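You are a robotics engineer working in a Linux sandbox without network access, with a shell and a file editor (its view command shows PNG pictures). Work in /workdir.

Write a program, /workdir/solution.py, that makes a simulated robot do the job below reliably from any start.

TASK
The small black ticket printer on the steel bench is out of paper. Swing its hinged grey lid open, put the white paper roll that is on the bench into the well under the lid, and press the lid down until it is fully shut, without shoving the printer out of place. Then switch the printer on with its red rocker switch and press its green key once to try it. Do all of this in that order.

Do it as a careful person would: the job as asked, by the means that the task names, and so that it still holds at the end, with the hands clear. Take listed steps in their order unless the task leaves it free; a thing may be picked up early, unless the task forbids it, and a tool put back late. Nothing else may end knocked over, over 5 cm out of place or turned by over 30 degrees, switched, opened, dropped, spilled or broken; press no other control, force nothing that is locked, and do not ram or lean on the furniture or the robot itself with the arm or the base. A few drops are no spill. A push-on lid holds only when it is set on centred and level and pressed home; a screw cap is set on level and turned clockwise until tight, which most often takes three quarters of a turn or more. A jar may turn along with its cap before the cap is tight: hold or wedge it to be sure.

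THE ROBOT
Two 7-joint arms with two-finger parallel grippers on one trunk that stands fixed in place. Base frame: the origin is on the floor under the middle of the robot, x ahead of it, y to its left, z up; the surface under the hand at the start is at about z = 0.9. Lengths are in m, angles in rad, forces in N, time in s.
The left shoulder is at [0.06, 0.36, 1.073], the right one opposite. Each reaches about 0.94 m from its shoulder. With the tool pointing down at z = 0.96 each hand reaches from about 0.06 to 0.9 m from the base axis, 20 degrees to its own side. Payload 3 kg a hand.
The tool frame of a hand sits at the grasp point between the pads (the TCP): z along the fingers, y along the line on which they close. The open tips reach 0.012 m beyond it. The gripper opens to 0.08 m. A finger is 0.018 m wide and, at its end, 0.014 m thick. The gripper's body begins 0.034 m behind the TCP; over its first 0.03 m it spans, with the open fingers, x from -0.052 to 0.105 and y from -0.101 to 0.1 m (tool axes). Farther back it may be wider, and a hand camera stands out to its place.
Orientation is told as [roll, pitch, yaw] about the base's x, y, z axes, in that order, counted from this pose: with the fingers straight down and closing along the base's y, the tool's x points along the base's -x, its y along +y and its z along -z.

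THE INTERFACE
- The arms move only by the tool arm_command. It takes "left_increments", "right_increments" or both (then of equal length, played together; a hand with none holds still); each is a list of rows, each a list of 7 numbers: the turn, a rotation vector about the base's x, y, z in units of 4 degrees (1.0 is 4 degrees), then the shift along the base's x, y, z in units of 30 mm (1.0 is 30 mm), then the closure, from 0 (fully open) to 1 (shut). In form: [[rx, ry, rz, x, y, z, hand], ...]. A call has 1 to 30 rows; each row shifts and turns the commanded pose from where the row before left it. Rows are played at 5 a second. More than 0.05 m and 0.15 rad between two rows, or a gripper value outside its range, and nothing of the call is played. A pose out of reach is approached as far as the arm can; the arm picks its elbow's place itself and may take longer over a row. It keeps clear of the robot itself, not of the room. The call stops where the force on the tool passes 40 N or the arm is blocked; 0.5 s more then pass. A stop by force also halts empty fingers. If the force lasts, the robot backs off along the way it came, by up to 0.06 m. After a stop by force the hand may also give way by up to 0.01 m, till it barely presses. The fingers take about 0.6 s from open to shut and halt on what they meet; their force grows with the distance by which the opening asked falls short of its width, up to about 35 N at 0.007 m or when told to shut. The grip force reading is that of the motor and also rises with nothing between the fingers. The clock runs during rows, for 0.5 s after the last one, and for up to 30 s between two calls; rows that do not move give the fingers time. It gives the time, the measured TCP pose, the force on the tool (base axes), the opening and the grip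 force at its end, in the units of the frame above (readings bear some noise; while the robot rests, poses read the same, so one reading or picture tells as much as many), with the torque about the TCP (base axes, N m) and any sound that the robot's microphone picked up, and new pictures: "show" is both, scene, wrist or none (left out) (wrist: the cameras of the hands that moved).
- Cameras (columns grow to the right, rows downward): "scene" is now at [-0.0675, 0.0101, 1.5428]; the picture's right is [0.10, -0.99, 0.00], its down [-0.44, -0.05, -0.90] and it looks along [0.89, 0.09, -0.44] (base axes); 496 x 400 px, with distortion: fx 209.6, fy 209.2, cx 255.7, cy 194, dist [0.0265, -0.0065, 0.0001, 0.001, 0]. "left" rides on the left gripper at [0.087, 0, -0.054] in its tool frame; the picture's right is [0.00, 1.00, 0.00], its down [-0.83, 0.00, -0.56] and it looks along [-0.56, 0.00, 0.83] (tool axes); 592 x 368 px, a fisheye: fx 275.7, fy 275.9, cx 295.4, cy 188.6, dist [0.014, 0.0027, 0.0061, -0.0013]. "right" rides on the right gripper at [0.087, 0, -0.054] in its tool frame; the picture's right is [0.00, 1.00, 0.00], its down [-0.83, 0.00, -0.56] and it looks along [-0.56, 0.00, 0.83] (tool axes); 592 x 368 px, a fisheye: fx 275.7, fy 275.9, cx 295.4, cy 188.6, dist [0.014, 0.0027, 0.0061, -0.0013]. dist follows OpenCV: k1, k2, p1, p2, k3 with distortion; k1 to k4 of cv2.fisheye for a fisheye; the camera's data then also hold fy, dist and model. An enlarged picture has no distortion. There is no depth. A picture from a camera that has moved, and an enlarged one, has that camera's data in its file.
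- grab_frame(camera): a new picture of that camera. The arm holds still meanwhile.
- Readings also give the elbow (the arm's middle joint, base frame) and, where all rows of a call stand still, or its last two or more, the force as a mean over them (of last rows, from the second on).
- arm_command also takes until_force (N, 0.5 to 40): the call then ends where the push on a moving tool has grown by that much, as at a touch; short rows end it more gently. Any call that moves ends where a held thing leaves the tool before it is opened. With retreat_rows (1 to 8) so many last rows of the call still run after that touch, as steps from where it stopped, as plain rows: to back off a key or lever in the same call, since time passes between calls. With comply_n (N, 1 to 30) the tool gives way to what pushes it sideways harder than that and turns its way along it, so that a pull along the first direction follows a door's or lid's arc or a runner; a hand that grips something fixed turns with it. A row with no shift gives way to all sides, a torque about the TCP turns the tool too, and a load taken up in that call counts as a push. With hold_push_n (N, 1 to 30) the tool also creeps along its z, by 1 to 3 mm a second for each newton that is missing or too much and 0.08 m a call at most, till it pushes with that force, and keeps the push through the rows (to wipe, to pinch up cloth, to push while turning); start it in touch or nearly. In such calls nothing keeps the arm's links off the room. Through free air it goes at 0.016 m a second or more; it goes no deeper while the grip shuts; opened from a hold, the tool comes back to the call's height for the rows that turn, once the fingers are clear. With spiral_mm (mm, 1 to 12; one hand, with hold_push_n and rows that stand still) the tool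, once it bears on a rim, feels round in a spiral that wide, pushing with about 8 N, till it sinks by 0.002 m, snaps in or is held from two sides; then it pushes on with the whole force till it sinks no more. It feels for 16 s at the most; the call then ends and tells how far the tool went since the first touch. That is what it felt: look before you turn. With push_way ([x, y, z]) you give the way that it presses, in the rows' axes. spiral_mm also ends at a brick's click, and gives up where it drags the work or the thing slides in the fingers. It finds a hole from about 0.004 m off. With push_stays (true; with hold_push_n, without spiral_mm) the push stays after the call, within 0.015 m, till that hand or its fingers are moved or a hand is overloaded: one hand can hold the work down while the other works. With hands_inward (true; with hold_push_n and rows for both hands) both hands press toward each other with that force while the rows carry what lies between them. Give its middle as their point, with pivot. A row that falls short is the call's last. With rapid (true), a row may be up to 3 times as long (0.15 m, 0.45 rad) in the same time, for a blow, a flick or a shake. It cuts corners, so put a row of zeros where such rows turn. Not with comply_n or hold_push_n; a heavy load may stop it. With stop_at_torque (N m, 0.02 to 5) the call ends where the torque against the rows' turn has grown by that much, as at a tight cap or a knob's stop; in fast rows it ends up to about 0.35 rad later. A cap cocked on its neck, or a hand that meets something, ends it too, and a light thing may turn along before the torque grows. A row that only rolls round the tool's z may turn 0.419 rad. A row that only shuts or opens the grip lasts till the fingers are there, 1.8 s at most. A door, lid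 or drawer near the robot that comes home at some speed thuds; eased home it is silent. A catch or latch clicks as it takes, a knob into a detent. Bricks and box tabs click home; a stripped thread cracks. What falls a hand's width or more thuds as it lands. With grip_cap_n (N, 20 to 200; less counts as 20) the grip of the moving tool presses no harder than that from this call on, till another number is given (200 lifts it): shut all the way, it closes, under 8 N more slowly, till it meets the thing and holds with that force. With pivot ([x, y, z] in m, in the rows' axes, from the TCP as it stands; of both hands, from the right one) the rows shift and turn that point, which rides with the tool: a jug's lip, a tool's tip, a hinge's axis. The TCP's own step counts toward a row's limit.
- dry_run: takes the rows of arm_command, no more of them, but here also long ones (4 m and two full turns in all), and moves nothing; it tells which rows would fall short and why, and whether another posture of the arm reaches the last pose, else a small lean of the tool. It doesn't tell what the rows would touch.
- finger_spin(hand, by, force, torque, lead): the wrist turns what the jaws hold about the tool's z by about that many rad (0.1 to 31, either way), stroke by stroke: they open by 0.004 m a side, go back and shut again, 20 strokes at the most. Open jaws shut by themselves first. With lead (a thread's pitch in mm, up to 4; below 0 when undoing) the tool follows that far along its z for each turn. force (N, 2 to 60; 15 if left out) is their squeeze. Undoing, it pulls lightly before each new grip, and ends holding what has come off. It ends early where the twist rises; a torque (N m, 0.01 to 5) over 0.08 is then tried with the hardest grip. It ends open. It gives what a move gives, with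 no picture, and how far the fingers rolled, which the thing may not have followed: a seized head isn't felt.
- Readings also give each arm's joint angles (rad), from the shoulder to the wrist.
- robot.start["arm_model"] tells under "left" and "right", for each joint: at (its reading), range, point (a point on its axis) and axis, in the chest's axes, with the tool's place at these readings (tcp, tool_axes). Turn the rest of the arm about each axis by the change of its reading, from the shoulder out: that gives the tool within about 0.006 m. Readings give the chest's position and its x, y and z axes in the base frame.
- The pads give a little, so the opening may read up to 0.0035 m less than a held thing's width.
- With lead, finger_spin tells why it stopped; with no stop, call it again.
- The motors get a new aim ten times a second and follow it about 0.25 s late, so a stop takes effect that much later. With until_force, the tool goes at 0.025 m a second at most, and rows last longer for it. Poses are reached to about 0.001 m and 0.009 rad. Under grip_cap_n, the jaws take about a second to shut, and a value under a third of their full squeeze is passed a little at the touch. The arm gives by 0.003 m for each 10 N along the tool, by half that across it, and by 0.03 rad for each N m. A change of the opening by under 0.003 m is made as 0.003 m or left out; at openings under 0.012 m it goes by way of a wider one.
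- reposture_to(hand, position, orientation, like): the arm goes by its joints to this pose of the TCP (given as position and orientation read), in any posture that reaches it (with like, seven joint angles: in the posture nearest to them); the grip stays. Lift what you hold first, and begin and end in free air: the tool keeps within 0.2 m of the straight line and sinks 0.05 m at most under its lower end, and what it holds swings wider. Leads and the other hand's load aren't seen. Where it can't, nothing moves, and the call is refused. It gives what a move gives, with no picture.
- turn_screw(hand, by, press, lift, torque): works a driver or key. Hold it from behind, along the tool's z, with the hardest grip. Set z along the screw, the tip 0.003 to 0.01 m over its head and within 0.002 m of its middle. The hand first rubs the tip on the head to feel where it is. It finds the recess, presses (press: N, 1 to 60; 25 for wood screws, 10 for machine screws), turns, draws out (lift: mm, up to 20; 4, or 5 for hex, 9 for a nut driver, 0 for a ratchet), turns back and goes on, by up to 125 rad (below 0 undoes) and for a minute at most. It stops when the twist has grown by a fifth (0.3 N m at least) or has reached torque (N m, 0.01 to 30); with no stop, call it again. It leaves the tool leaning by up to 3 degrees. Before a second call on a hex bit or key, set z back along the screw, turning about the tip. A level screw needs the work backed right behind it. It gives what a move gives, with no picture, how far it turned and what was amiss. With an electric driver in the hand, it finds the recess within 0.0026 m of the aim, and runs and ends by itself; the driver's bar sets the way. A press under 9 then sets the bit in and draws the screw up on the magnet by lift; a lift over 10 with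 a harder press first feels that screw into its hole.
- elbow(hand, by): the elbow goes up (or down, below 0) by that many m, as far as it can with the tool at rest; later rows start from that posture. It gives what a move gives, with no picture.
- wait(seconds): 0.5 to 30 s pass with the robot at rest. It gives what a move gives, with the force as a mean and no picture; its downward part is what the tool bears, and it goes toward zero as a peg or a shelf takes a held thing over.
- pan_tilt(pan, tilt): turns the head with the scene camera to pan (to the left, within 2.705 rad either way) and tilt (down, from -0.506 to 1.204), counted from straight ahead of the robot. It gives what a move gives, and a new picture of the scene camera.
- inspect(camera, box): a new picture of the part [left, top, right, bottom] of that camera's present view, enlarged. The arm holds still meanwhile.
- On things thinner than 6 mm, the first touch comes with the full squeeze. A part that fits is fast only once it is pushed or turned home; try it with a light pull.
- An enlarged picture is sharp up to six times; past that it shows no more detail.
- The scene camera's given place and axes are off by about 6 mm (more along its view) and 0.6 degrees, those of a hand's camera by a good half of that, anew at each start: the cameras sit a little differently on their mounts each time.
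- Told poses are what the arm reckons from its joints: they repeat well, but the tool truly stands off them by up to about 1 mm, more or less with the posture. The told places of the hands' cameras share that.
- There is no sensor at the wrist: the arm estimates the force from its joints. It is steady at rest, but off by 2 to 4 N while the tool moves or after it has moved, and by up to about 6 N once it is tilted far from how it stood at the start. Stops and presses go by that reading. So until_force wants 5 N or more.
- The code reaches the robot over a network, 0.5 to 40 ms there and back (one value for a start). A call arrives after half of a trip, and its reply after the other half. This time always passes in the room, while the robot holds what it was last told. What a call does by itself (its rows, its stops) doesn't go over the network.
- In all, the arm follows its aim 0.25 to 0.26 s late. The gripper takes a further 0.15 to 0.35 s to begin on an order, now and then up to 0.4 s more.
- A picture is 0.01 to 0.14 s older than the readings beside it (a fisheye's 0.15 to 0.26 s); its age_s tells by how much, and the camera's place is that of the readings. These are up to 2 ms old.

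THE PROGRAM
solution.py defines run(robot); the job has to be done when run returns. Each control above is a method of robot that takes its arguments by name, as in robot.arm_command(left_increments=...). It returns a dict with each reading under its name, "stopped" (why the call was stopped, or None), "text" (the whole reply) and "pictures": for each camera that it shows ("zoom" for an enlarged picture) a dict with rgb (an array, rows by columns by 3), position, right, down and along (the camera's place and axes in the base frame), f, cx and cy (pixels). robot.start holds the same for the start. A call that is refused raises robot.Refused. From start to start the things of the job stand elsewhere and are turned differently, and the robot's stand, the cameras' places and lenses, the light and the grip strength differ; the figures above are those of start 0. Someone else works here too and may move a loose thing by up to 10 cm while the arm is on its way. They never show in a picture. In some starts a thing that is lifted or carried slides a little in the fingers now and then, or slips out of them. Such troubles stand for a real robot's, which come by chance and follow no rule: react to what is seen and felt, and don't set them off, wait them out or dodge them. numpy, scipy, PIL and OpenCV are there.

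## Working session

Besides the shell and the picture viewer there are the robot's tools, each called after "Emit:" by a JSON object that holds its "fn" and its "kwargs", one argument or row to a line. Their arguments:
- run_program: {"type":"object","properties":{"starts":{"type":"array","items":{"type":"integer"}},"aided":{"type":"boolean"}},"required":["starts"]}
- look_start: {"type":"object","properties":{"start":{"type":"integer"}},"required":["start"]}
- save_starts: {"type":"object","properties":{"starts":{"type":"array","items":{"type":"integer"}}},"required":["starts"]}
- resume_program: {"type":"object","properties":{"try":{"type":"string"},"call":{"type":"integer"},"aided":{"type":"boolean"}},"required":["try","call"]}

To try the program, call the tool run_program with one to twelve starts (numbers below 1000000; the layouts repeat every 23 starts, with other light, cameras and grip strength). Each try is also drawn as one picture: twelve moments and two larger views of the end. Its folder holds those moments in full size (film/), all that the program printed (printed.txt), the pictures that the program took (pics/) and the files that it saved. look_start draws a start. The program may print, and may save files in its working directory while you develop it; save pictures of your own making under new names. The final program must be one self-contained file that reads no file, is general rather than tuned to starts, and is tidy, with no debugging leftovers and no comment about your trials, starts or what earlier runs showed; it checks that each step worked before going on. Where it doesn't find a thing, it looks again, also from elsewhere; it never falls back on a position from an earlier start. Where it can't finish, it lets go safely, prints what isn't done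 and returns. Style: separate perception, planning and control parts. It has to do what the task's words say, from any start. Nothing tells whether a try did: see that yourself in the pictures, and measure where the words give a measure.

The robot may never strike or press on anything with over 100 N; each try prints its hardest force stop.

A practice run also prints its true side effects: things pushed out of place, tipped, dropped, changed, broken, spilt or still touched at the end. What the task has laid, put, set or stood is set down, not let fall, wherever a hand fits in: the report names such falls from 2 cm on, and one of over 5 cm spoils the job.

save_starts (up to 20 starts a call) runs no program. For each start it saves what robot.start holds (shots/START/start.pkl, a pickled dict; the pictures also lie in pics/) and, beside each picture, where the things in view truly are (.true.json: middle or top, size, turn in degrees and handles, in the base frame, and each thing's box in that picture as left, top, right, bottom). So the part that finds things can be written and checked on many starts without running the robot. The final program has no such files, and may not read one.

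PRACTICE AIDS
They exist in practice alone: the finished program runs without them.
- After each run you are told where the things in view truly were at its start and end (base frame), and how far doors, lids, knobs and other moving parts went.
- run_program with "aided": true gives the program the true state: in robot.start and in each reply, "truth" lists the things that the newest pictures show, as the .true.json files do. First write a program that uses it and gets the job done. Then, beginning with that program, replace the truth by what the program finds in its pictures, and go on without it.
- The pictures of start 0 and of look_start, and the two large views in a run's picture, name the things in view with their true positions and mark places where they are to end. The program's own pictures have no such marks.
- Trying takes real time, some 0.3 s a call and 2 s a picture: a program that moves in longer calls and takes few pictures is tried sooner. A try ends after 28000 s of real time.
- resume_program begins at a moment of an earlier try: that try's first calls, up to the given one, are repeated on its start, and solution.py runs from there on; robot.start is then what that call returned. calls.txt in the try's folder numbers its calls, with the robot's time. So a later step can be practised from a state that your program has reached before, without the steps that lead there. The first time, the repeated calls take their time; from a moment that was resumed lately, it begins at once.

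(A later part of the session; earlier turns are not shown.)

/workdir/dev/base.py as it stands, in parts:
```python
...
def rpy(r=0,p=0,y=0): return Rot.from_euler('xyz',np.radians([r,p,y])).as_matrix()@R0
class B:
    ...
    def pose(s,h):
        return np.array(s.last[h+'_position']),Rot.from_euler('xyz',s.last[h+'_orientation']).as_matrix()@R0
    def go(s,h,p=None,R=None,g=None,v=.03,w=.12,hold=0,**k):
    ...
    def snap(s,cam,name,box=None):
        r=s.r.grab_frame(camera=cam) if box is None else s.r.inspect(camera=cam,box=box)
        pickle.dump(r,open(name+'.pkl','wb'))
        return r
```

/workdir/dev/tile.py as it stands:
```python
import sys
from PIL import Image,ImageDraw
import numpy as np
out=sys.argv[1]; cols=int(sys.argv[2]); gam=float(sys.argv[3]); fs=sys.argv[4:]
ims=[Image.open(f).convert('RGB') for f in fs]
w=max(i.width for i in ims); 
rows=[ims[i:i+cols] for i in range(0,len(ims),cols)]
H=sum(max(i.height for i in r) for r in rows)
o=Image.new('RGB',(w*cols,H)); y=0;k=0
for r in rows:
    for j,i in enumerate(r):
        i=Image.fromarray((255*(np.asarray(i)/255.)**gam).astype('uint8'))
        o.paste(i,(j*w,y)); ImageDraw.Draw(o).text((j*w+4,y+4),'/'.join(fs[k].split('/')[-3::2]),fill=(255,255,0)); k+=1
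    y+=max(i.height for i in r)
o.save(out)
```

View /workdir/dev/t.png

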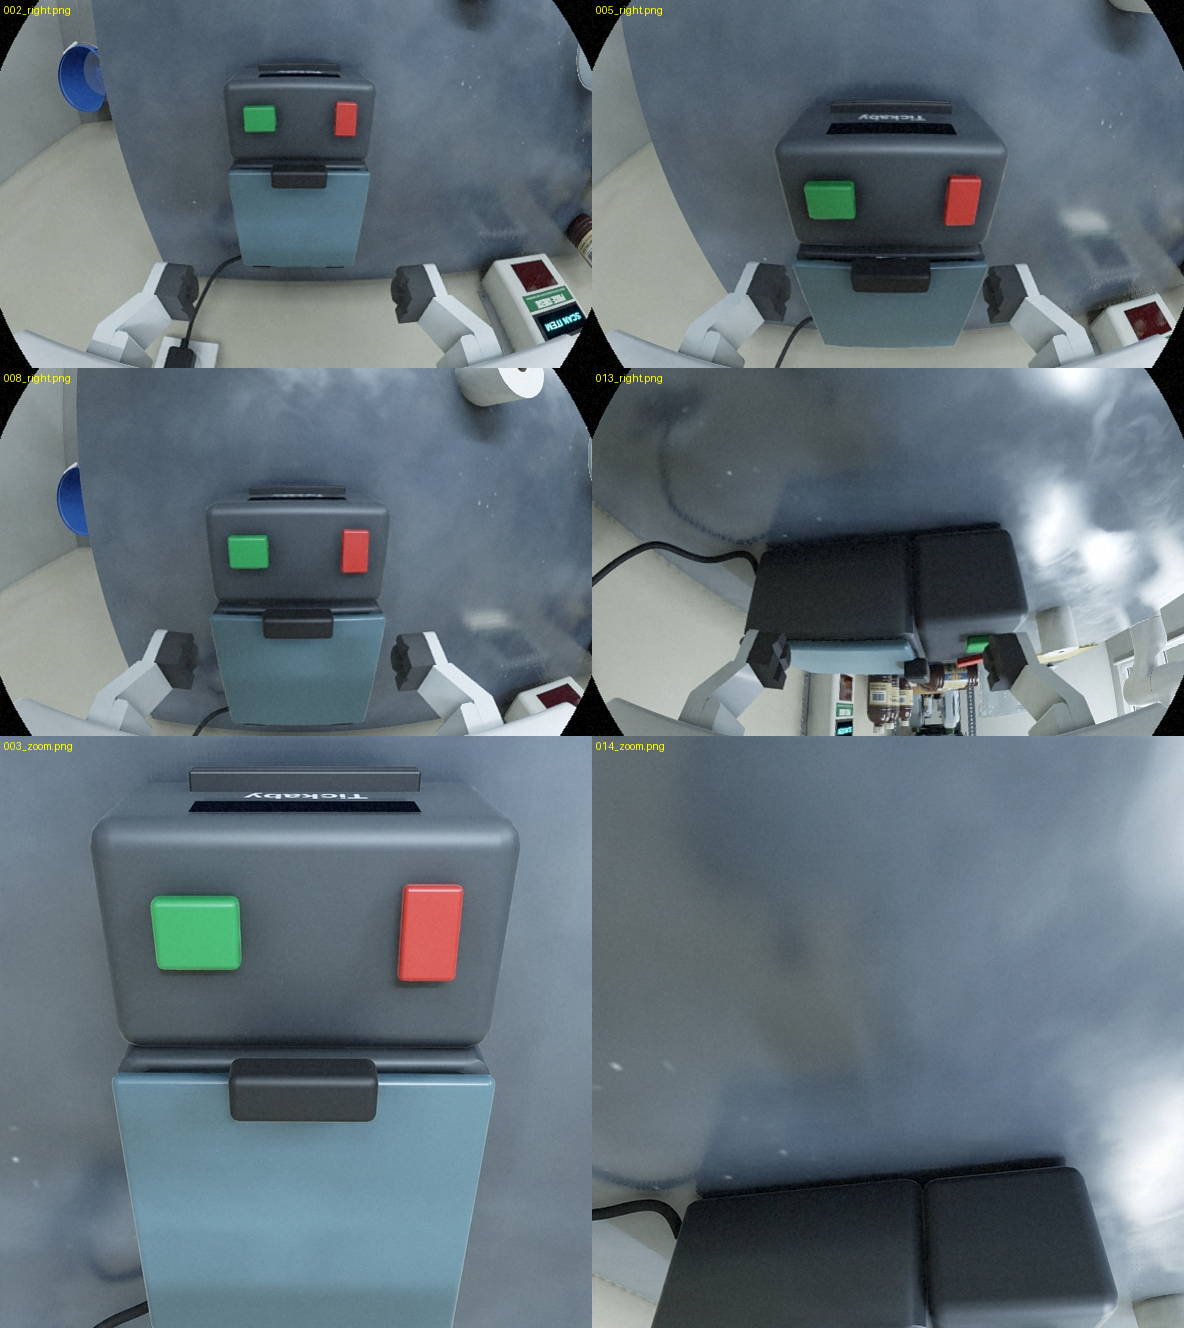

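```bash
cd /workdir; cat > dev/cam.py <<'E'
import numpy as np, cv2, json, pickle
from PIL import Image
def load(path):
    j=json.load(open(path.replace('.png','.json')))
    for k in('position','right','down','along'): j[k]=np.array(j[k])
    j['rgb']=np.asarray(Image.open(path).convert('RGB')); return j
def proj(c,P):
    P=np.asarray(P,float); d=P-c['position']
    x,y,z=d@c['right'],d@c['down'],d@c['along']
    m=c.get('model'); k=c.get('dist'); fy=c.get('fy',c['f'])
    if m=='fisheye':
        r=np.hypot(x,y); th=np.arctan2(r,z); t2=th*th
        s=th*(1+t2*(k[0]+t2*(k[1]+t2*(k[2]+t2*k[3]))))/np.maximum(r,1e-9); a,b=x*s,y*s
    else:
        z=np.maximum(z,1e-6); a,b=x/z,y/z
        if m=='radial':
            r2=a*a+b*b; s=1+r2*(k[0]+r2*(k[1]+r2*k[4]))
            a,b=a*s+2*k[2]*a*b+k[3]*(r2+2*a*a),b*s+k[2]*(r2+2*b*b)+2*k[3]*a*b
    return np.stack([c['cx']+c['f']*a,c['cy']+fy*b],-1)
def ortho(c,o,u,v,su,sv,res=.00025,grid=.01,gam=.7):
    o,u,v=map(lambda a:np.array(a,float),(o,u,v))
    nu,nv=int(su/res),int(sv/res)
    U,V=np.meshgrid((np.arange(nu)-nu//2)*res,(np.arange(nv)-nv//2)*res)
    uv=proj(c,o+U[...,None]*u+V[...,None]*v).astype('f4')
    im=cv2.remap(c['rgb'],uv[...,0],uv[...,1],cv2.INTER_CUBIC)
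    im=(255*(im/255.)**gam).astype('uint8')
    if grid:
        ov=im.copy(); st=int(round(grid/res))
        for i in range(nu//2%st,nu,st):
            cv2.line(ov,(i,0),(i,nv),(255,255,0),1); cv2.putText(im,'%d'%round((i-nu//2)*res*1000),(i+1,10),0,.3,(255,255,255),1)
        for i in range(nv//2%st,nv,st):
            cv2.line(ov,(0,i),(nu,i),(255,255,0),1); cv2.putText(im,'%d'%round((i-nv//2)*res*1000),(1,i-1),0,.3,(255,255,255),1)
        im=cv2.addWeighted(im,.8,ov,.2,0)
    return im
E
python3 -c "
import sys; sys.path.insert(0,'dev')
from cam import *
c=load('runs/003_start0/pics/003_zoom.png')
a=ortho(c,[.72,-.16,.978],[0,-1,0],[-1,0,0],.16,.18)
b=ortho(c,[.72,-.16,.994],[0,-1,0],[-1,0,0],.16,.18)
Image.fromarray(np.hstack([a,b])).save('dev/t.png')
"
cat dev/base.py > solution.py; cat >> solution.py <<'E'
def run(robot):
    b=B(robot)
    b.go('right',[.66,-.30,1.10],rpy(0,0,70))
    b.go('right',[.72,-.33,0.985],rpy(0,-20,88))
    b.snap('right','d')
    b.snap('right','dz',[200,190,400,330])
    b.snap('right','dz2',[265,215,345,295])
    b.go('right',[.66,-.30,1.10],rpy(0,0,70))
    b.go('right',[.728,-.16,1.05],rpy(0,0,0),g=.2)
    b.snap('right','e',[216,190,376,350])
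    b.go('right',[.728,-.16,1.05],rpy(0,0,0),g=1,hold=5)
    b.snap('right','e2',[216,190,376,350])
    b.go('left',[.62,.05,1.2],rpy(0,0,-60))
    b.go('left',[.70,.02,1.06],rpy(0,-35,-80))
    b.snap('left','f')
    b.snap('left','f2',[176,100,416,340])
    b.go('left',[.60,.05,1.06],rpy(0,-35,-60))
    b.go('right',[.70,-.16,1.05],rpy(0,0,80),g=0)
    b.go('left',[.68,.02,1.06],rpy(0,-35,-85))
    b.snap('left','g')
    b.snap('left','g2',[176,100,416,340])
E
```

```text
(no output)
```

View /workdir/dev/t.png

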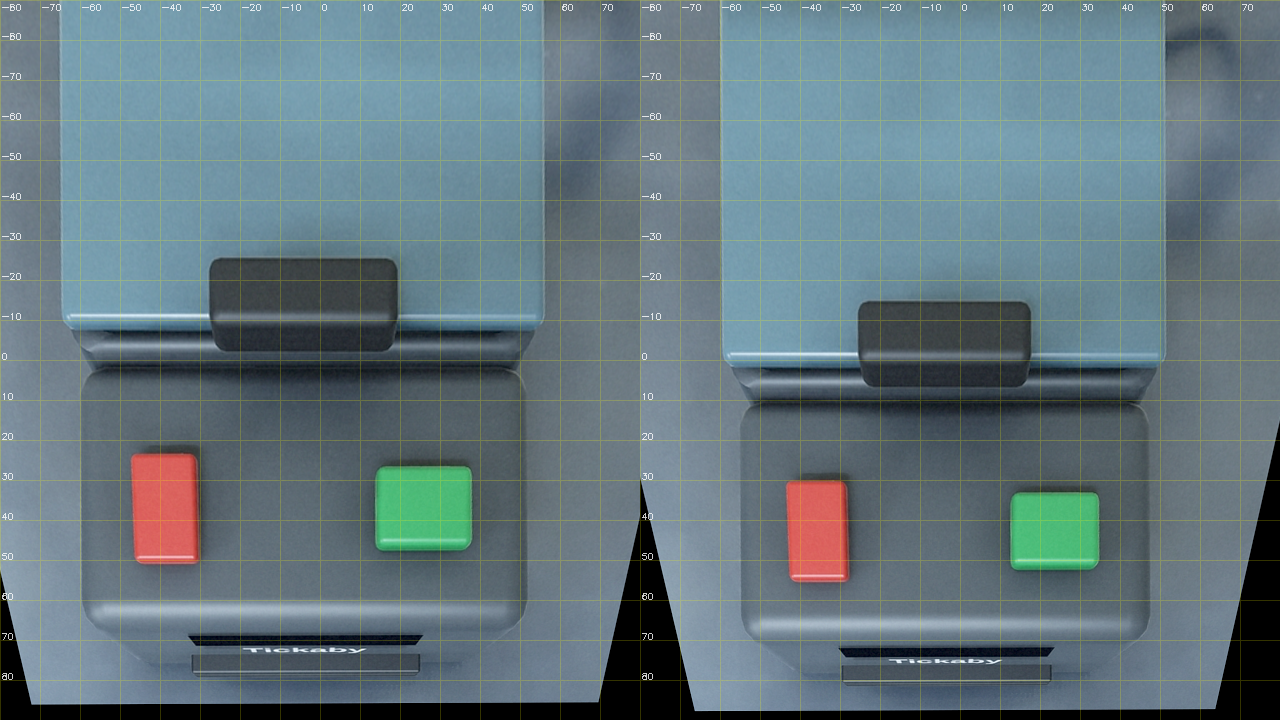

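Emit:
{"fn": "run_program", "kwargs": {
  "starts": [0]
}}

```text
start 0: the program ran to its end; ended at 21 s after 19 calls; force stops 0; side effects: none; picture: runs/004_start0/film.png
truly, at the start (base frame, m): printer lid middle [0.78, -0.16, 0.979], turned to -0.0 degrees (shut 0.0, open 100.0); ticket paper roll middle [0.538, 0.011, 0.93], turned -85.0 degrees; printer power switch middle [0.684, -0.125, 0.975], turned to 8.0 degrees (shut 8.0, open -8.0); green print key middle [0.684, -0.19, 0.974], slid to -0.0 (shut 0.0, open 0.004); measuring jug middle [0.57, 0.235, 0.972], turned -110.0 degrees; ticket printer middle [0.747, -0.16, 0.937], turned -90.0 degrees
truly, at the end (base frame, m): printer lid middle [0.78, -0.16, 0.979], turned to -0.0 degrees (shut 0.0, open 100.0); ticket paper roll middle [0.538, 0.011, 0.93], turned -85.0 degrees; printer power switch middle [0.684, -0.125, 0.975], turned to 8.0 degrees (shut 8.0, open -8.0); green print key middle [0.684, -0.19, 0.974], slid to -0.0 (shut 0.0, open 0.004); ticket printer middle [0.747, -0.16, 0.937], turned -90.0 degrees; ticket printer cord middle [0.916, -0.267, 0.945]; measuring jug middle [0.57, 0.235, 0.972], turned -110.0 degrees; ticket printer plug middle [0.969, -0.31, 1.06], turned -90.0 degrees; cream cap middle [0.778, 0.366, 0.934], turned 74.0 degrees; pine disinfectant bottle middle [0.695, 0.39, 0.934], turned 74.0 degrees; pine disinfectant bottle middle [0.882, 0.41, 0.992], turned -116.0 degrees
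truly, parts that move: printer lid turns from 0 (shut) to 100 (open) degrees: -0 at the start, -0 to -0 on the way, -0 at the end; printer power switch turns from 8 (shut) to -8 (open) degrees: 8 at the start, 8 to 8 on the way, 8 at the end; green print key slides from 0 (shut) to 4 (open) mm: -0 at the start, -0 to -0 on the way, -0 at the end; price checker switch turns from 8 (shut) to -8 (open) degrees: -8 at the start, -8 to -8 on the way, -8 at the end
right t 2.8 p [0.6594, -0.2998, 1.1011] o [ 0.   0.1 70. ] F [-1.0, 1.2, 0.2] w 0.08 0.1 stop None []
right t 4.4 p [0.7204, -0.33, 0.9843] o [ -0.1 -20.4  88.2] F [-0.1, -1.1, -1.1] w 0.08 0.1 stop None []
right t 6.1 p [0.66, -0.3009, 1.0998] o [ 0.1  0.2 69.7] F [-0.3, 0.1, -1.5] w 0.08 0.1 stop None []
right t 8.8 p [0.7281, -0.1593, 1.0504] o [-0.2  0.2  0.2] F [-0.6, -1.1, -0.6] w 0.064 0.0 stop None []
right t 10.6 p [0.7279, -0.1597, 1.0501] o [ 0.3 -0.2  0. ] F [-0.3, -0.1, -0.1] w 0.0 25.5 stop None []
left t 13.0 p [0.6202, 0.0494, 1.2002] o [ -0.1   0.2 -60.2] F [-0.8, 1.8, 0.9] w 0.08 0.1 stop None []
left t 14.8 p [0.7005, 0.0209, 1.06] o [  0.  -35.1 -80. ] F [0.1, 1.2, 0.6] w 0.08 0.0 stop None []
left t 16.4 p [0.5998, 0.05, 1.0601] o [  0.3 -35.  -59.8] F [-0.1, 0.0, -0.5] w 0.08 0.0 stop None []
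right t 19.3 p [0.7007, -0.1598, 1.0505] o [ 0.   0.  80.4] F [1.0, -0.3, -0.4] w 0.0795 0.1 stop None []
left t 20.7 p [0.6791, 0.0201, 1.0608] o [ -0.3 -35.3 -85.2] F [-0.7, -0.5, 2.3] w 0.08 0.0 stop None []
```

```bash
cd /workdir/runs/004_start0/pics; ls *.png; python3 ../../../dev/tile.py /workdir/dev/t.png 3 0.7 $(ls *.png | grep -v ^000)
```

```text
000_left.png
000_right.png
000_scene.png
003_right.png
004_zoom.png
005_zoom.png
009_zoom.png
011_zoom.png
015_left.png
016_zoom.png
021_left.png
022_zoom.png
```

View /workdir/dev/t.png

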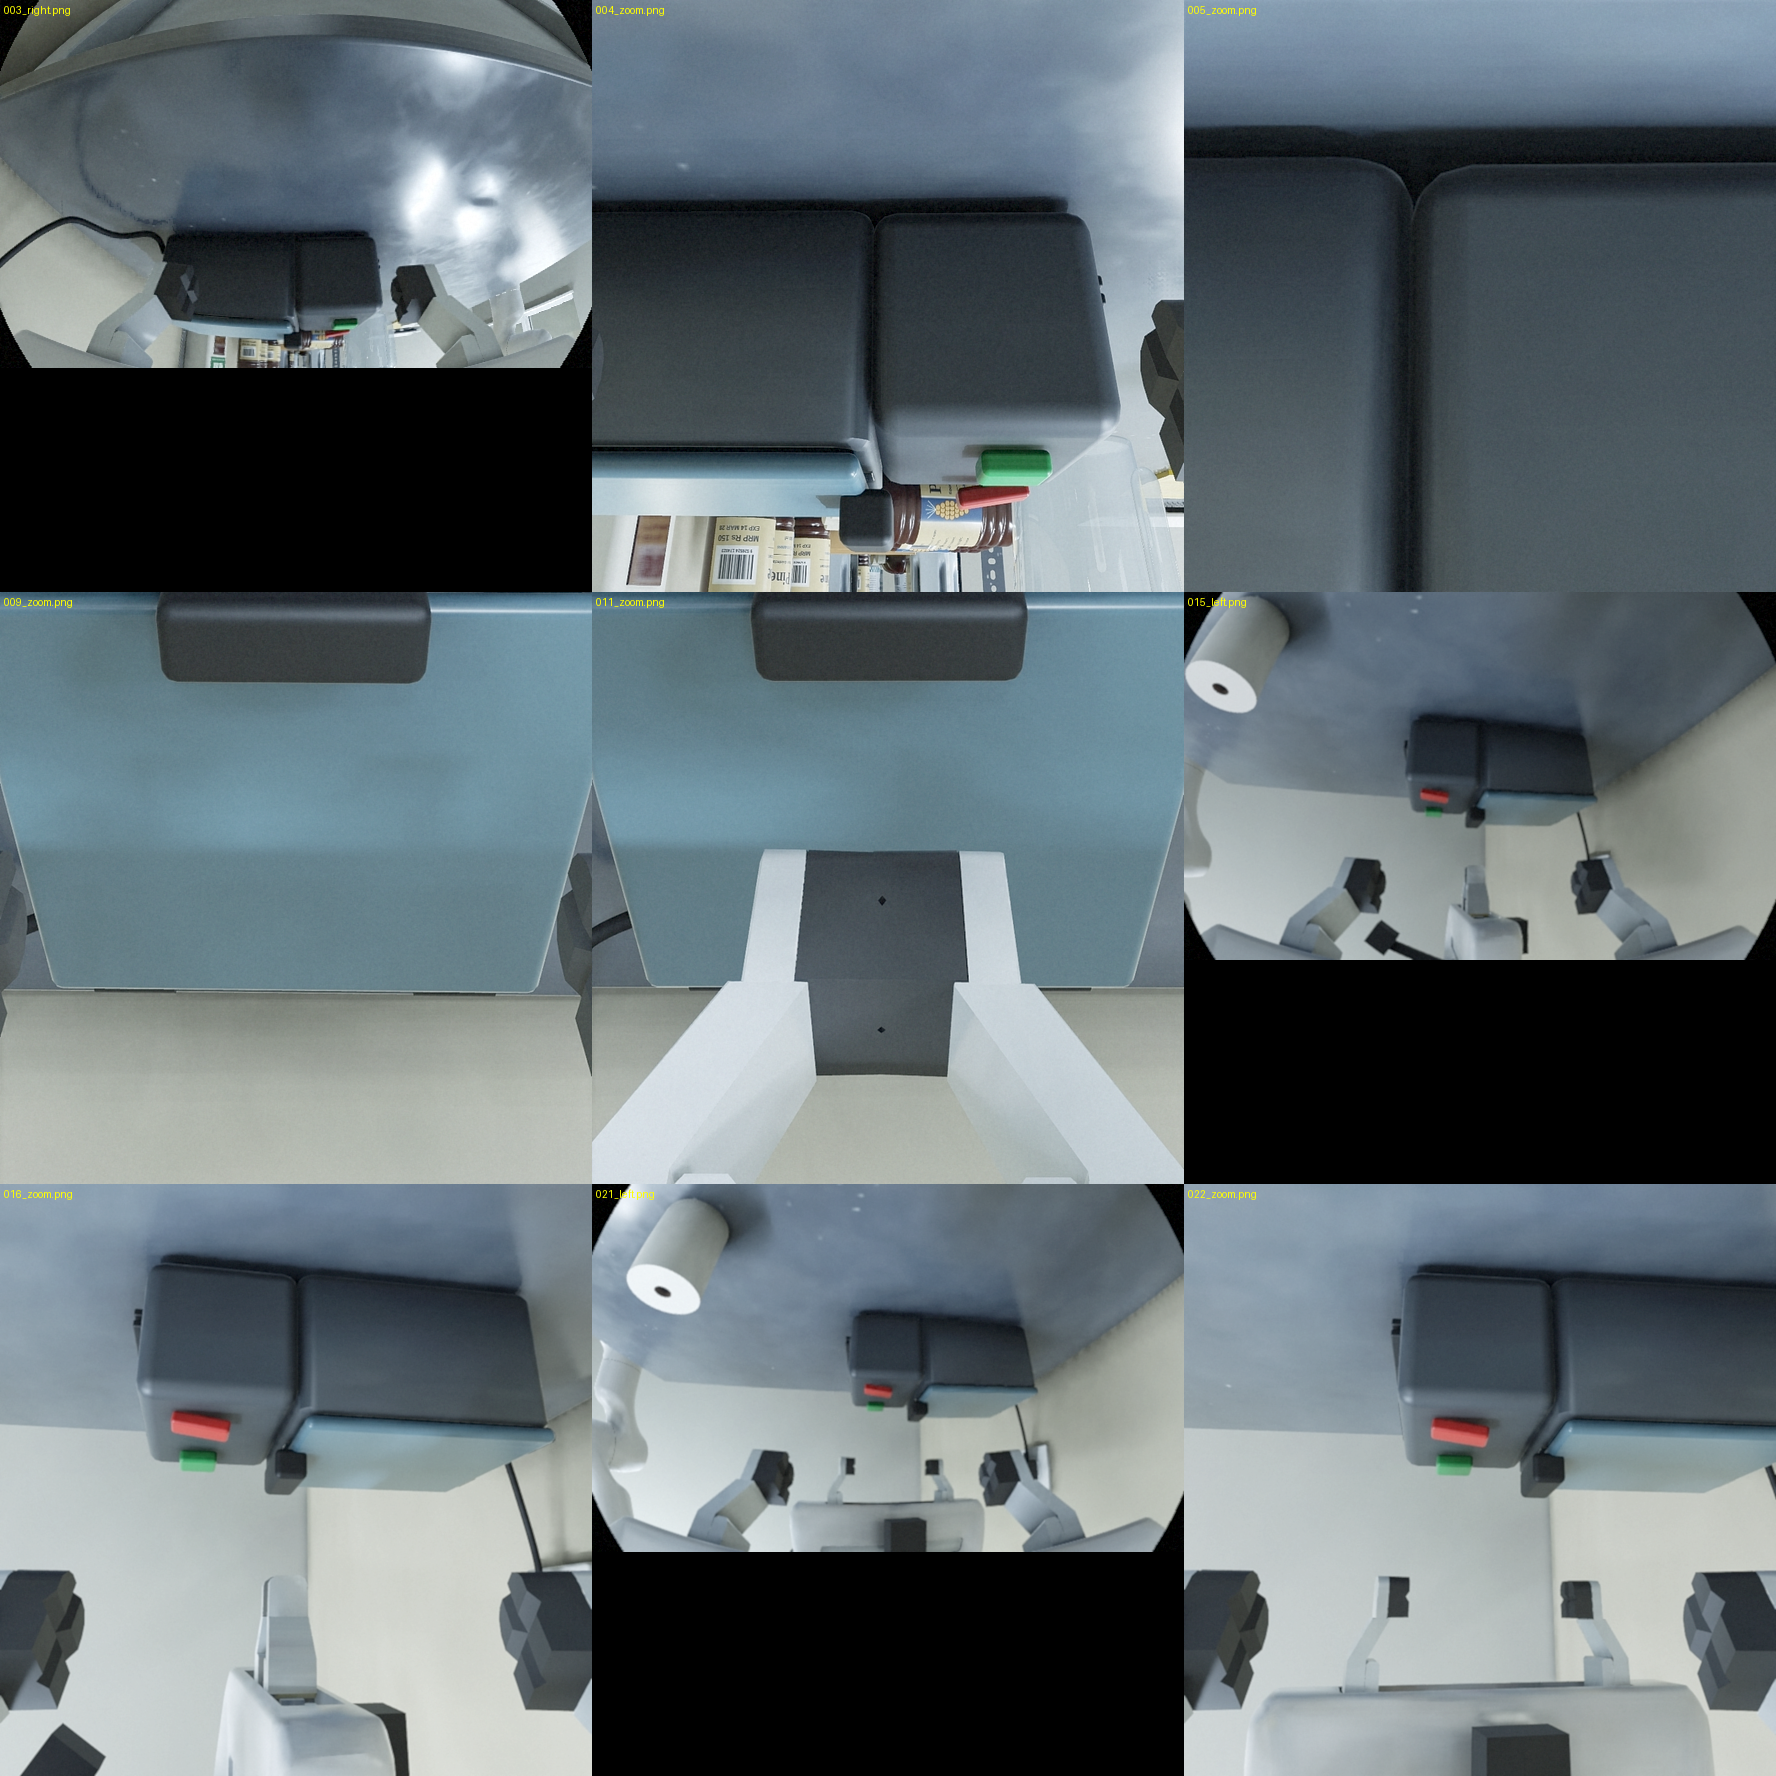

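```bash
cd /workdir; python3 -c "
import sys; sys.path.insert(0,'dev')
from cam import *
c=load('runs/004_start0/pics/004_zoom.png')
a=ortho(c,[.72,-.181,.98],[1,0,0],[0,0,-1],.10,.06,res=.000125,grid=.005)
c=load('runs/004_start0/pics/016_zoom.png')
b=ortho(c,[.728,-.146,1.05],[1,0,0],[0,0,-1],.10,.06,res=.000125,grid=.005)
c=load('runs/004_start0/pics/022_zoom.png')
d=ortho(c,[.70,-.16+.009,1.08],[.9860,-.1668,0],[0,0,-1],.2,.12,res=.00025,grid=.01)
c=load('runs/004_start0/pics/015_left.png')
e=ortho(c,[.728,-.16,1.11],[1,0,0],[0,0,-1],.4,.24,res=.0005,grid=.02)
Image.fromarray(np.vstack([np.hstack([a,b]),np.hstack([d,e])])).save('dev/t.png')
"
cat >> dev/base.py <<'E'
    def truth(s,*names):
        T={t['name']:t for t in s.last.get('truth',[])}
        print('   ',{n:(t.get('now'),t['centre'],t.get('yaw'),t.get('tilt')) for n,t in T.items() if n in (names or ('printer lid','ticket printer'))})
        return T
def Ry(a): return Rot.from_euler('y',a,degrees=True).as_matrix()
E
cat dev/base.py > solution.py; cat >> solution.py <<'E'
def run(robot):
    b=B(robot)
    piv=np.array([.847,-.16,.975])
    R=rpy(0,-25,0); z=R[:,2]
    tab=np.array([.7275,-.16,.9935])
    tcp=tab-z*.002
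    b.go('right',tcp-z*.06,R,g=.2)
    b.snap('right','a')
    b.go('right',tcp,R,v=.01,until_force=8)
    b.go('right',g=1,grip_cap_n=20,hold=3); b.truth()
    b.snap('right','b')
    for th in (1,2,3,4,6,10,15,20,25):
        b.go('right',piv+Ry(th)@(tcp-piv),Ry(th)@R,v=.005); b.truth()
    b.snap('right','c')
    b.go('right',g=.2,hold=3); b.truth()
    b.last=robot.wait(seconds=3); b.truth(); print(b.last['text'])
    b.snap('right','d')
E
```

```text
(no output)
```

View /workdir/dev/t.png

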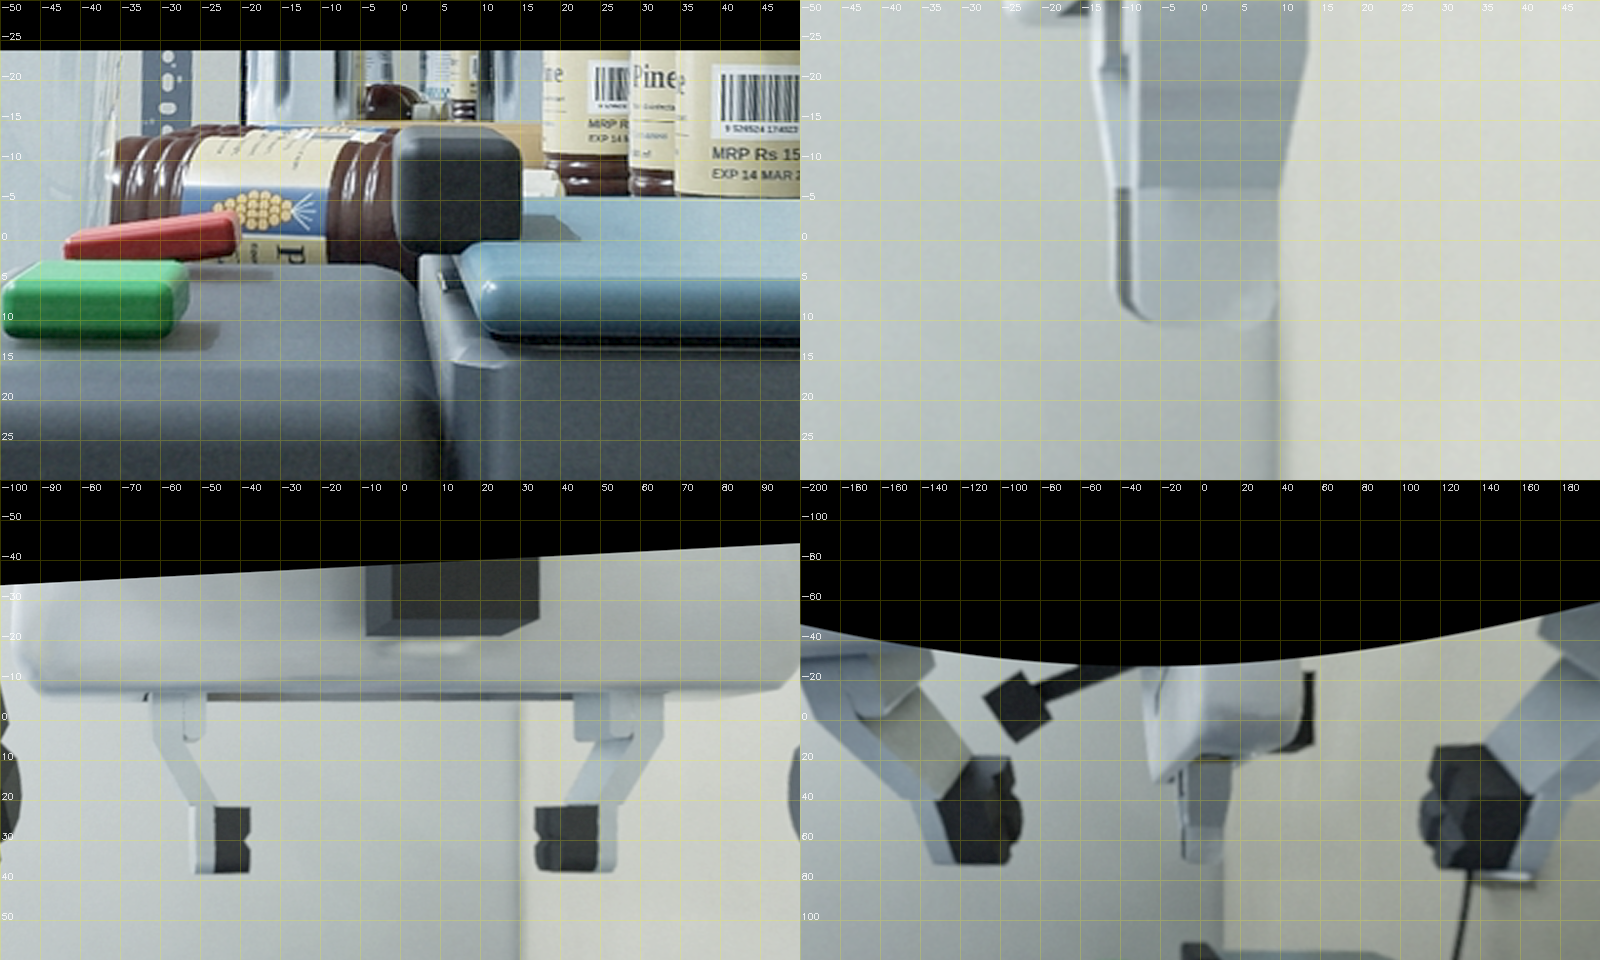

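Emit:
{"fn": "run_program", "kwargs": {
  "starts": [0],
  "aided": true
}}

```text
start 0: the program ran to its end; ended at 22 s after 18 calls; force stops 0; side effects: none; picture: runs/005_start0/film.png
truly, at the start (base frame, m): printer lid middle [0.78, -0.16, 0.979], turned to -0.0 degrees (shut 0.0, open 100.0); ticket paper roll middle [0.538, 0.011, 0.93], turned -85.0 degrees; printer power switch middle [0.684, -0.125, 0.975], turned to 8.0 degrees (shut 8.0, open -8.0); green print key middle [0.684, -0.19, 0.974], slid to -0.0 (shut 0.0, open 0.004); measuring jug middle [0.57, 0.235, 0.972], turned -110.0 degrees; ticket printer middle [0.747, -0.16, 0.937], turned -90.0 degrees
truly, at the end (base frame, m): printer lid middle [0.78, -0.162, 0.979], turned to -0.0 degrees (shut 0.0, open 100.0); ticket paper roll middle [0.538, 0.011, 0.93], turned -85.0 degrees; printer power switch middle [0.683, -0.127, 0.975], turned to 8.0 degrees (shut 8.0, open -8.0); green print key middle [0.683, -0.192, 0.974], slid to -0.0 (shut 0.0, open 0.004); ticket printer middle [0.746, -0.162, 0.937], turned -90.0 degrees; ticket printer cord middle [0.915, -0.268, 0.945]; ticket printer plug middle [0.969, -0.31, 1.06], turned -90.0 degrees; measuring jug middle [0.57, 0.235, 0.972], turned -110.0 degrees; price checker switch middle [0.947, 0.205, 1.12], turned to -8.0 degrees (shut 8.0, open -8.0)
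truly, parts that move: printer lid turns from 0 (shut) to 100 (open) degrees: -0 at the start, -0 to 25.2 on the way, -0 at the end; printer power switch turns from 8 (shut) to -8 (open) degrees: 8 at the start, 8 to 8 on the way, 8 at the end; green print key slides from 0 (shut) to 4 (open) mm: -0 at the start, -0 to -0 on the way, -0 at the end; price checker switch turns from 8 (shut) to -8 (open) degrees: -8 at the start, -8 to -8 on the way, -8 at the end
3.3] w 0.0438 17.7 stop None []
    {'printer lid': (4.0, [0.78, -0.162, 0.983], None, None), 'ticket printer': (None, [0.746, -0.162, 0.937], -90.0, 0)}
right t 12.5 p [0.7292, -0.1606, 1.0076] o [ -0.1 -19.1  -0.1] F [-2.2, 2.2, -1.1] w 0.0438 17.5 stop None []
    {'printer lid': (6.0, [0.78, -0.162, 0.986], None, None), 'ticket printer': (None, [0.746, -0.162, 0.937], -90.0, 0)}
right t 13.5 p [0.7322, -0.1607, 1.0175] o [ -0.1 -15.   -0.1] F [-0.6, 4.2, -2.9] w 0.0438 18.0 stop None []
    {'printer lid': (10.9, [0.781, -0.162, 0.991], None, None), 'ticket printer': (None, [0.746, -0.162, 0.937], -90.0, 0)}
right t 14.4 p [0.736, -0.1608, 1.0262] o [ -0.1 -10.4   0. ] F [-3.2, 0.9, -0.2] w 0.0438 17.8 stop None []
    {'printer lid': (15.4, [0.783, -0.162, 0.996], None, None), 'ticket printer': (None, [0.746, -0.162, 0.937], -90.0, 0)}
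right t 15.6 p [0.7407, -0.1605, 1.0359] o [-0.1 -5.1  0.1] F [-4.7, -2.0, 0.3] w 0.0438 17.8 stop None []
    {'printer lid': (20.5, [0.785, -0.162, 1.002], None, None), 'ticket printer': (None, [0.746, -0.162, 0.937], -90.0, 0)}
right t 16.7 p [0.7459, -0.1606, 1.0442] o [-0.1  0.   0.1] F [-4.0, -3.1, 0.9] w 0.0438 18.1 stop None []
    {'printer lid': (25.2, [0.787, -0.162, 1.007], None, None), 'ticket printer': (None, [0.746, -0.162, 0.937], -90.0, 0)}
right t 18.9 p [0.7458, -0.1606, 1.0441] o [-0.1 -0.1  0.1] F [-1.1, -0.3, -1.7] w 0.0638 0.2 stop None ['heard: click']
    {'printer lid': (-0.0, [0.78, -0.162, 0.979], None, None), 'ticket printer': (None, [0.746, -0.162, 0.937], -90.0, 0)}
    {'printer lid': (-0.0, [0.78, -0.162, 0.979], None, None), 'ticket printer': (None, [0.746, -0.162, 0.937], -90.0, 0)}
t: 22.4
left_position: [0.467, 0.1311, 1.3308]
left_orientation: [0.0, 0.0, 0.0]
left_force: [0.3, 0.7, 0.6]
left_mean force: [0.38, 0.74, 0.55]
left_moment: [0.0, 0.04, -0.05]
left_gripper_width: 0.08
left_finger_force: 0.1
left_joint angles: [0.342, -0.222, 0.143, 1.642, 0.031, 1.721, 0.485]
left_elbow: [0.0659, 0.346, 1.3991]
right_position: [0.7458, -0.1606, 1.0441]
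right_orientation: [-0.002, -0.002, 0.002]
right_force: [-1.1, -0.3, -1.7]
right_mean force: [-1.1, -0.36, -1.72]
right_moment: [0.03, -0.12, -0.16]
right_gripper_width: 0.0638
right_finger_force: 0.1
right_joint angles: [0.12, 0.564, 0.22, 1.349, -0.126, 1.243, 0.347]
right_elbow: [0.2932, -0.3141, 1.297]
chest position: [0.0001, -0.0001, 1.0729]
chest axes: [[1.0, 0.0, 0.0], [0.0, 1.0, 0.0], [0.0, 0.0, 1.0]]
head pan, tilt: [0.103, 0.461]
```

```bash
cd /workdir/runs/005_start0; head -18 printed.txt; cd pics;  python3 ../../../dev/tile.py /workdir/dev/t.png 2 0.7 $(ls *.png | grep -v ^000)
```

```text
right t 3.0 p [0.7011, -0.1589, 1.0504] o [  0.  -24.9  -0.2] F [-0.8, 0.0, 0.8] w 0.064 0.0 stop None []
right t 6.0 p [0.7279, -0.1609, 0.995] o [  0.1 -24.9   0.3] F [-3.7, 0.5, 2.7] w 0.0642 0.3 stop None []
right t 8.5 p [0.7274, -0.1588, 0.9951] o [ -0.1 -25.2   0.2] F [-0.7, 3.6, 2.6] w 0.0438 17.4 stop None []
    {'printer lid': (-0.0, [0.78, -0.16, 0.979], None, None), 'ticket printer': (None, [0.747, -0.16, 0.937], -90.0, 0)}
right t 9.3 p [0.7274, -0.159, 0.9965] o [  0.1 -24.    0.2] F [1.9, 5.9, -0.5] w 0.0438 17.3 stop None []
    {'printer lid': (0.6, [0.78, -0.16, 0.979], None, None), 'ticket printer': (None, [0.747, -0.16, 0.937], -90.0, 0)}
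right t 10.0 p [0.7281, -0.16, 0.9988] o [  0.3 -23.1  -0.4] F [4.2, 5.7, -2.4] w 0.0438 18.1 stop None []
    {'printer lid': (1.5, [0.781, -0.162, 0.981], None, None), 'ticket printer': (None, [0.747, -0.161, 0.937], -90.0, 0)}
right t 10.8 p [0.7271, -0.1607, 1.0013] o [  0.2 -21.6   0.1] F [2.9, 6.7, -2.3] w 0.0438 17.8 stop None []
    {'printer lid': (2.8, [0.78, -0.162, 0.982], None, None), 'ticket printer': (None, [0.746, -0.162, 0.937], -90.0, 0)}
right t 11.7 p [0.728, -0.1605, 1.0033] o [ -0.1 -20.7   0. ] F [0.9, 4.1, -3.3] w 0.0438 17.7 stop None []
    {'printer lid': (4.0, [0.78, -0.162, 0.983], None, None), 'ticket printer': (None, [0.746, -0.162, 0.937], -90.0, 0)}
right t 12.5 p [0.7292, -0.1606, 1.0076] o [ -0.1 -19.1  -0.1] F [-2.2, 2.2, -1.1] w 0.0438 17.5 stop None []
    {'printer lid': (6.0, [0.78, -0.162, 0.986], None, None), 'ticket printer': (None, [0.746, -0.162, 0.937], -90.0, 0)}
right t 13.5 p [0.7322, -0.1607, 1.0175] o [ -0.1 -15.   -0.1] F [-0.6, 4.2, -2.9] w 0.0438 18.0 stop None []
    {'printer lid': (10.9, [0.781, -0.162, 0.991], None, None), 'ticket printer': (None, [0.746, -0.162, 0.937], -90.0, 0)}
right t 14.4 p [0.736, -0.1608, 1.0262] o [ -0.1 -10.4   0. ] F [-3.2, 0.9, -0.2] w 0.0438 17.8 stop None []
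    {'printer lid': (15.4, [0.783, -0.162, 0.996], None, None), 'ticket printer': (None, [0.746, -0.162, 0.937], -90.0, 0)}
```

View /workdir/dev/t.png

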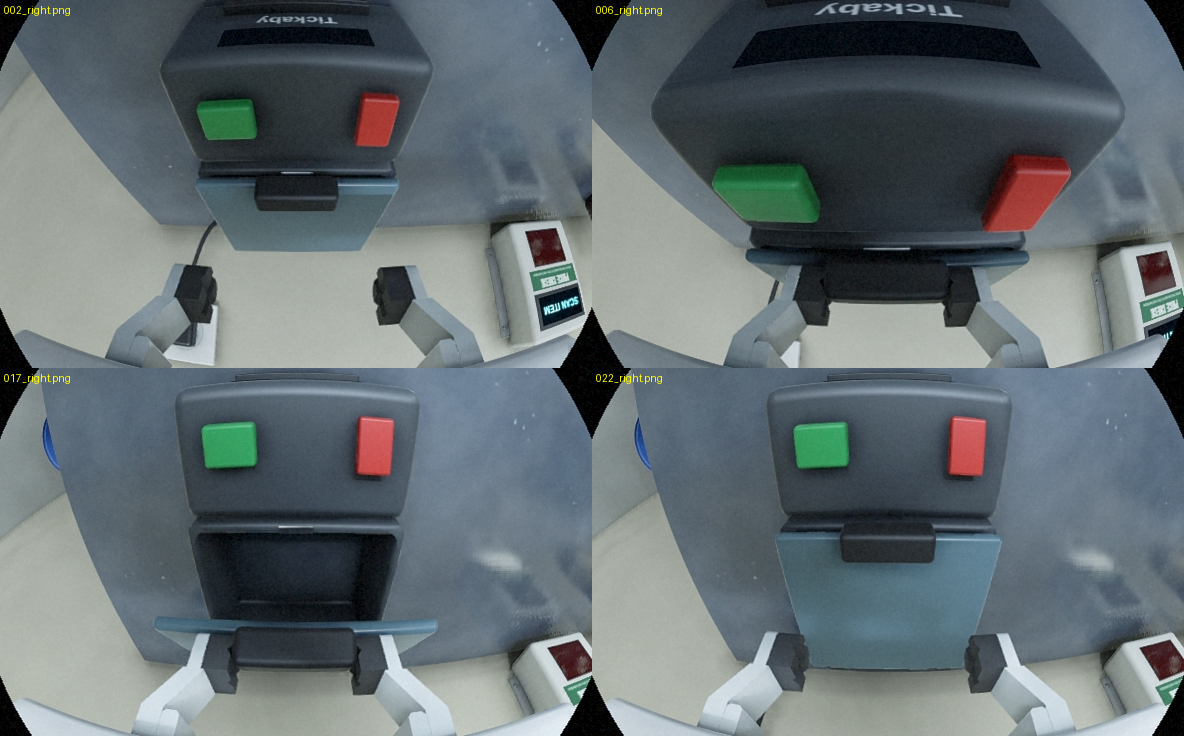

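```bash
cd /workdir; cat dev/base.py > solution.py; cat >> solution.py <<'E'
def run(robot):
    b=B(robot)
    b.go('left',[.62,.05,1.2],rpy(0,0,-60))
    b.go('left',[.76,.09,1.10],rpy(0,-45,-80))
    piv=np.array([.847,-.16,.975])
    R=rpy(0,-28,0); z=R[:,2]
    tcp=piv+[-.121,0,.020]
    b.go('right',tcp-z*.06,R,g=.2)
    b.go('right',tcp,R,v=.01,until_force=8)
    b.go('right',g=1,grip_cap_n=20,hold=3); b.truth()
    b.snap('left','b',[196,130,396,330])
    for th in range(10,101,10):
        b.go('right',piv+Ry(th)@(tcp-piv),rpy(0,-28-max(0,th-60)*.2,0),v=.004); b.truth()
        if th%20==0 or th==90: b.snap('left','b',[196,130,396,330])
    b.snap('right','c')
    b.go('right',g=.2,hold=3); b.truth()
    b.go('right',b.pose('right')[0]+[-.04,0,.02]); b.truth()
    b.snap('right','d')
    b.go('right',[.76,-.16,1.13],rpy(0,-5,0)); b.truth()
    b.snap('right','d')
E
```

```text
(no output)
```

Emit:
{"fn": "run_program", "kwargs": {
  "starts": [0],
  "aided": true
}}

```text
start 0: the program ran to its end; ended at 36 s after 28 calls; force stops 0; side effects: none; picture: runs/006_start0/film.png
truly, at the start (base frame, m): printer lid middle [0.78, -0.16, 0.979], turned to -0.0 degrees (shut 0.0, open 100.0); ticket paper roll middle [0.538, 0.011, 0.93], turned -85.0 degrees; printer power switch middle [0.684, -0.125, 0.975], turned to 8.0 degrees (shut 8.0, open -8.0); green print key middle [0.684, -0.19, 0.974], slid to -0.0 (shut 0.0, open 0.004); measuring jug middle [0.57, 0.235, 0.972], turned -110.0 degrees; ticket printer middle [0.747, -0.16, 0.937], turned -90.0 degrees
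truly, at the end (base frame, m): printer lid middle [0.833, -0.163, 1.039], turned to 70.7 degrees (shut 0.0, open 100.0); ticket paper roll middle [0.538, 0.011, 0.93], turned -85.0 degrees; printer roll well top [0.79, -0.163, 0.911], turned -90.0 degrees; printer power switch middle [0.689, -0.128, 0.975], turned to 8.0 degrees (shut 8.0, open -8.0); green print key middle [0.689, -0.193, 0.974], slid to -0.0 (shut 0.0, open 0.004); ticket printer middle [0.752, -0.163, 0.937], turned -90.0 degrees; price checker switch middle [0.947, 0.205, 1.12], turned to -8.0 degrees (shut 8.0, open -8.0); ticket printer plug middle [0.969, -0.31, 1.06], turned -90.0 degrees; ticket printer cord middle [0.919, -0.269, 0.944]; measuring jug middle [0.57, 0.235, 0.972], turned -110.0 degrees; cream cap middle [0.778, 0.366, 0.934], turned 74.0 degrees; cream cap middle [0.882, 0.41, 1.079], turned -116.0 degrees; pine disinfectant bottle middle [0.695, 0.39, 0.934], turned 74.0 degrees; pine disinfectant bottle middle [0.882, 0.41, 0.992], turned -116.0 degrees; cream cap middle [0.792, 0.438, 0.934], turned -106.0 degrees; pine disinfectant bottle middle [0.709, 0.461, 0.934], turned -106.0 degrees
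truly, parts that move: printer lid turns from 0 (shut) to 100 (open) degrees: -0 at the start, -0 to 100 on the way, 70.7 at the end; printer power switch turns from 8 (shut) to -8 (open) degrees: 8 at the start, 8 to 8 on the way, 8 at the end; green print key slides from 0 (shut) to 4 (open) mm: -0 at the start, -0 to -0 on the way, -0 at the end; price checker switch turns from 8 (shut) to -8 (open) degrees: -8 at the start, -8 to -8 on the way, -8 at the end
.4, 4.0, 1.5] w 0.0438 21.7 stop None []
    {'printer lid': (29.8, [0.795, -0.162, 1.011], None, None), 'ticket printer': (None, [0.751, -0.162, 0.937], -91.0, 0)}
right t 20.2 p [0.767, -0.1609, 1.0724] o [  0.1 -28.4   0.1] F [-13.4, 2.6, 6.5] w 0.0438 21.6 stop None []
    {'printer lid': (40.8, [0.803, -0.162, 1.021], None, None), 'ticket printer': (None, [0.751, -0.162, 0.937], -90.0, 0)}
right t 21.8 p [0.7847, -0.1607, 1.0846] o [  0.2 -28.5  -0.1] F [-13.3, -0.2, 13.7] w 0.0437 20.9 stop None []
    {'printer lid': (50.8, [0.812, -0.163, 1.029], None, None), 'ticket printer': (None, [0.751, -0.162, 0.937], -90.0, 0)}
right t 23.3 p [0.8034, -0.161, 1.0927] o [ -0.2 -28.2   0. ] F [-11.9, -0.6, 17.1] w 0.0438 21.8 stop None []
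    {'printer lid': (60.3, [0.822, -0.163, 1.035], None, None), 'ticket printer': (None, [0.751, -0.162, 0.937], -90.0, 0)}
right t 25.1 p [0.8259, -0.1612, 1.0975] o [  0.1 -30.   -0.1] F [-9.0, -1.7, 19.2] w 0.0438 21.6 stop None []
    {'printer lid': (71.2, [0.833, -0.163, 1.039], None, None), 'ticket printer': (None, [0.751, -0.162, 0.937], -90.0, 0)}
right t 26.6 p [0.8467, -0.1613, 1.0985] o [  0.  -32.3   0. ] F [-5.7, -4.2, 18.1] w 0.0438 21.6 stop None []
    {'printer lid': (81.0, [0.845, -0.163, 1.041], None, None), 'ticket printer': (None, [0.751, -0.162, 0.937], -90.0, 0)}
right t 28.4 p [0.8678, -0.1613, 1.0967] o [  0.  -33.6  -0.3] F [-2.3, -5.4, 21.6] w 0.044 21.8 stop None []
    {'printer lid': (90.9, [0.856, -0.163, 1.041], None, None), 'ticket printer': (None, [0.751, -0.162, 0.937], -90.0, 0)}
right t 30.2 p [0.8875, -0.1612, 1.0932] o [  0.2 -36.3   0.2] F [-2.7, -6.4, 23.5] w 0.044 21.8 stop None []
    {'printer lid': (100.0, [0.867, -0.163, 1.04], None, None), 'ticket printer': (None, [0.752, -0.163, 0.937], -90.0, 0)}
right t 32.9 p [0.8877, -0.1614, 1.093] o [  0.1 -36.3   0.3] F [-3.1, 1.0, 0.6] w 0.0638 0.1 stop None []
    {'printer lid': (99.6, [0.867, -0.163, 1.04], None, None), 'ticket printer': (None, [0.752, -0.163, 0.937], -90.0, 0)}
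right t 34.0 p [0.8471, -0.1568, 1.0945] o [ -0.6 -35.9   1.2] F [-2.1, 0.4, -0.3] w 0.0638 0.0 stop None []
    {'printer lid': (79.0, [0.843, -0.163, 1.041], None, None), 'ticket printer': (None, [0.752, -0.163, 0.937], -90.0, 0)}
right t 35.7 p [0.7603, -0.1587, 1.1309] o [ 0.1 -5.2 -0.3] F [0.2, -1.1, -0.7] w 0.0638 0.1 stop None []
    {'printer lid': (70.7, [0.833, -0.163, 1.039], None, None), 'ticket printer': (None, [0.752, -0.163, 0.937], -90.0, 0)}
```

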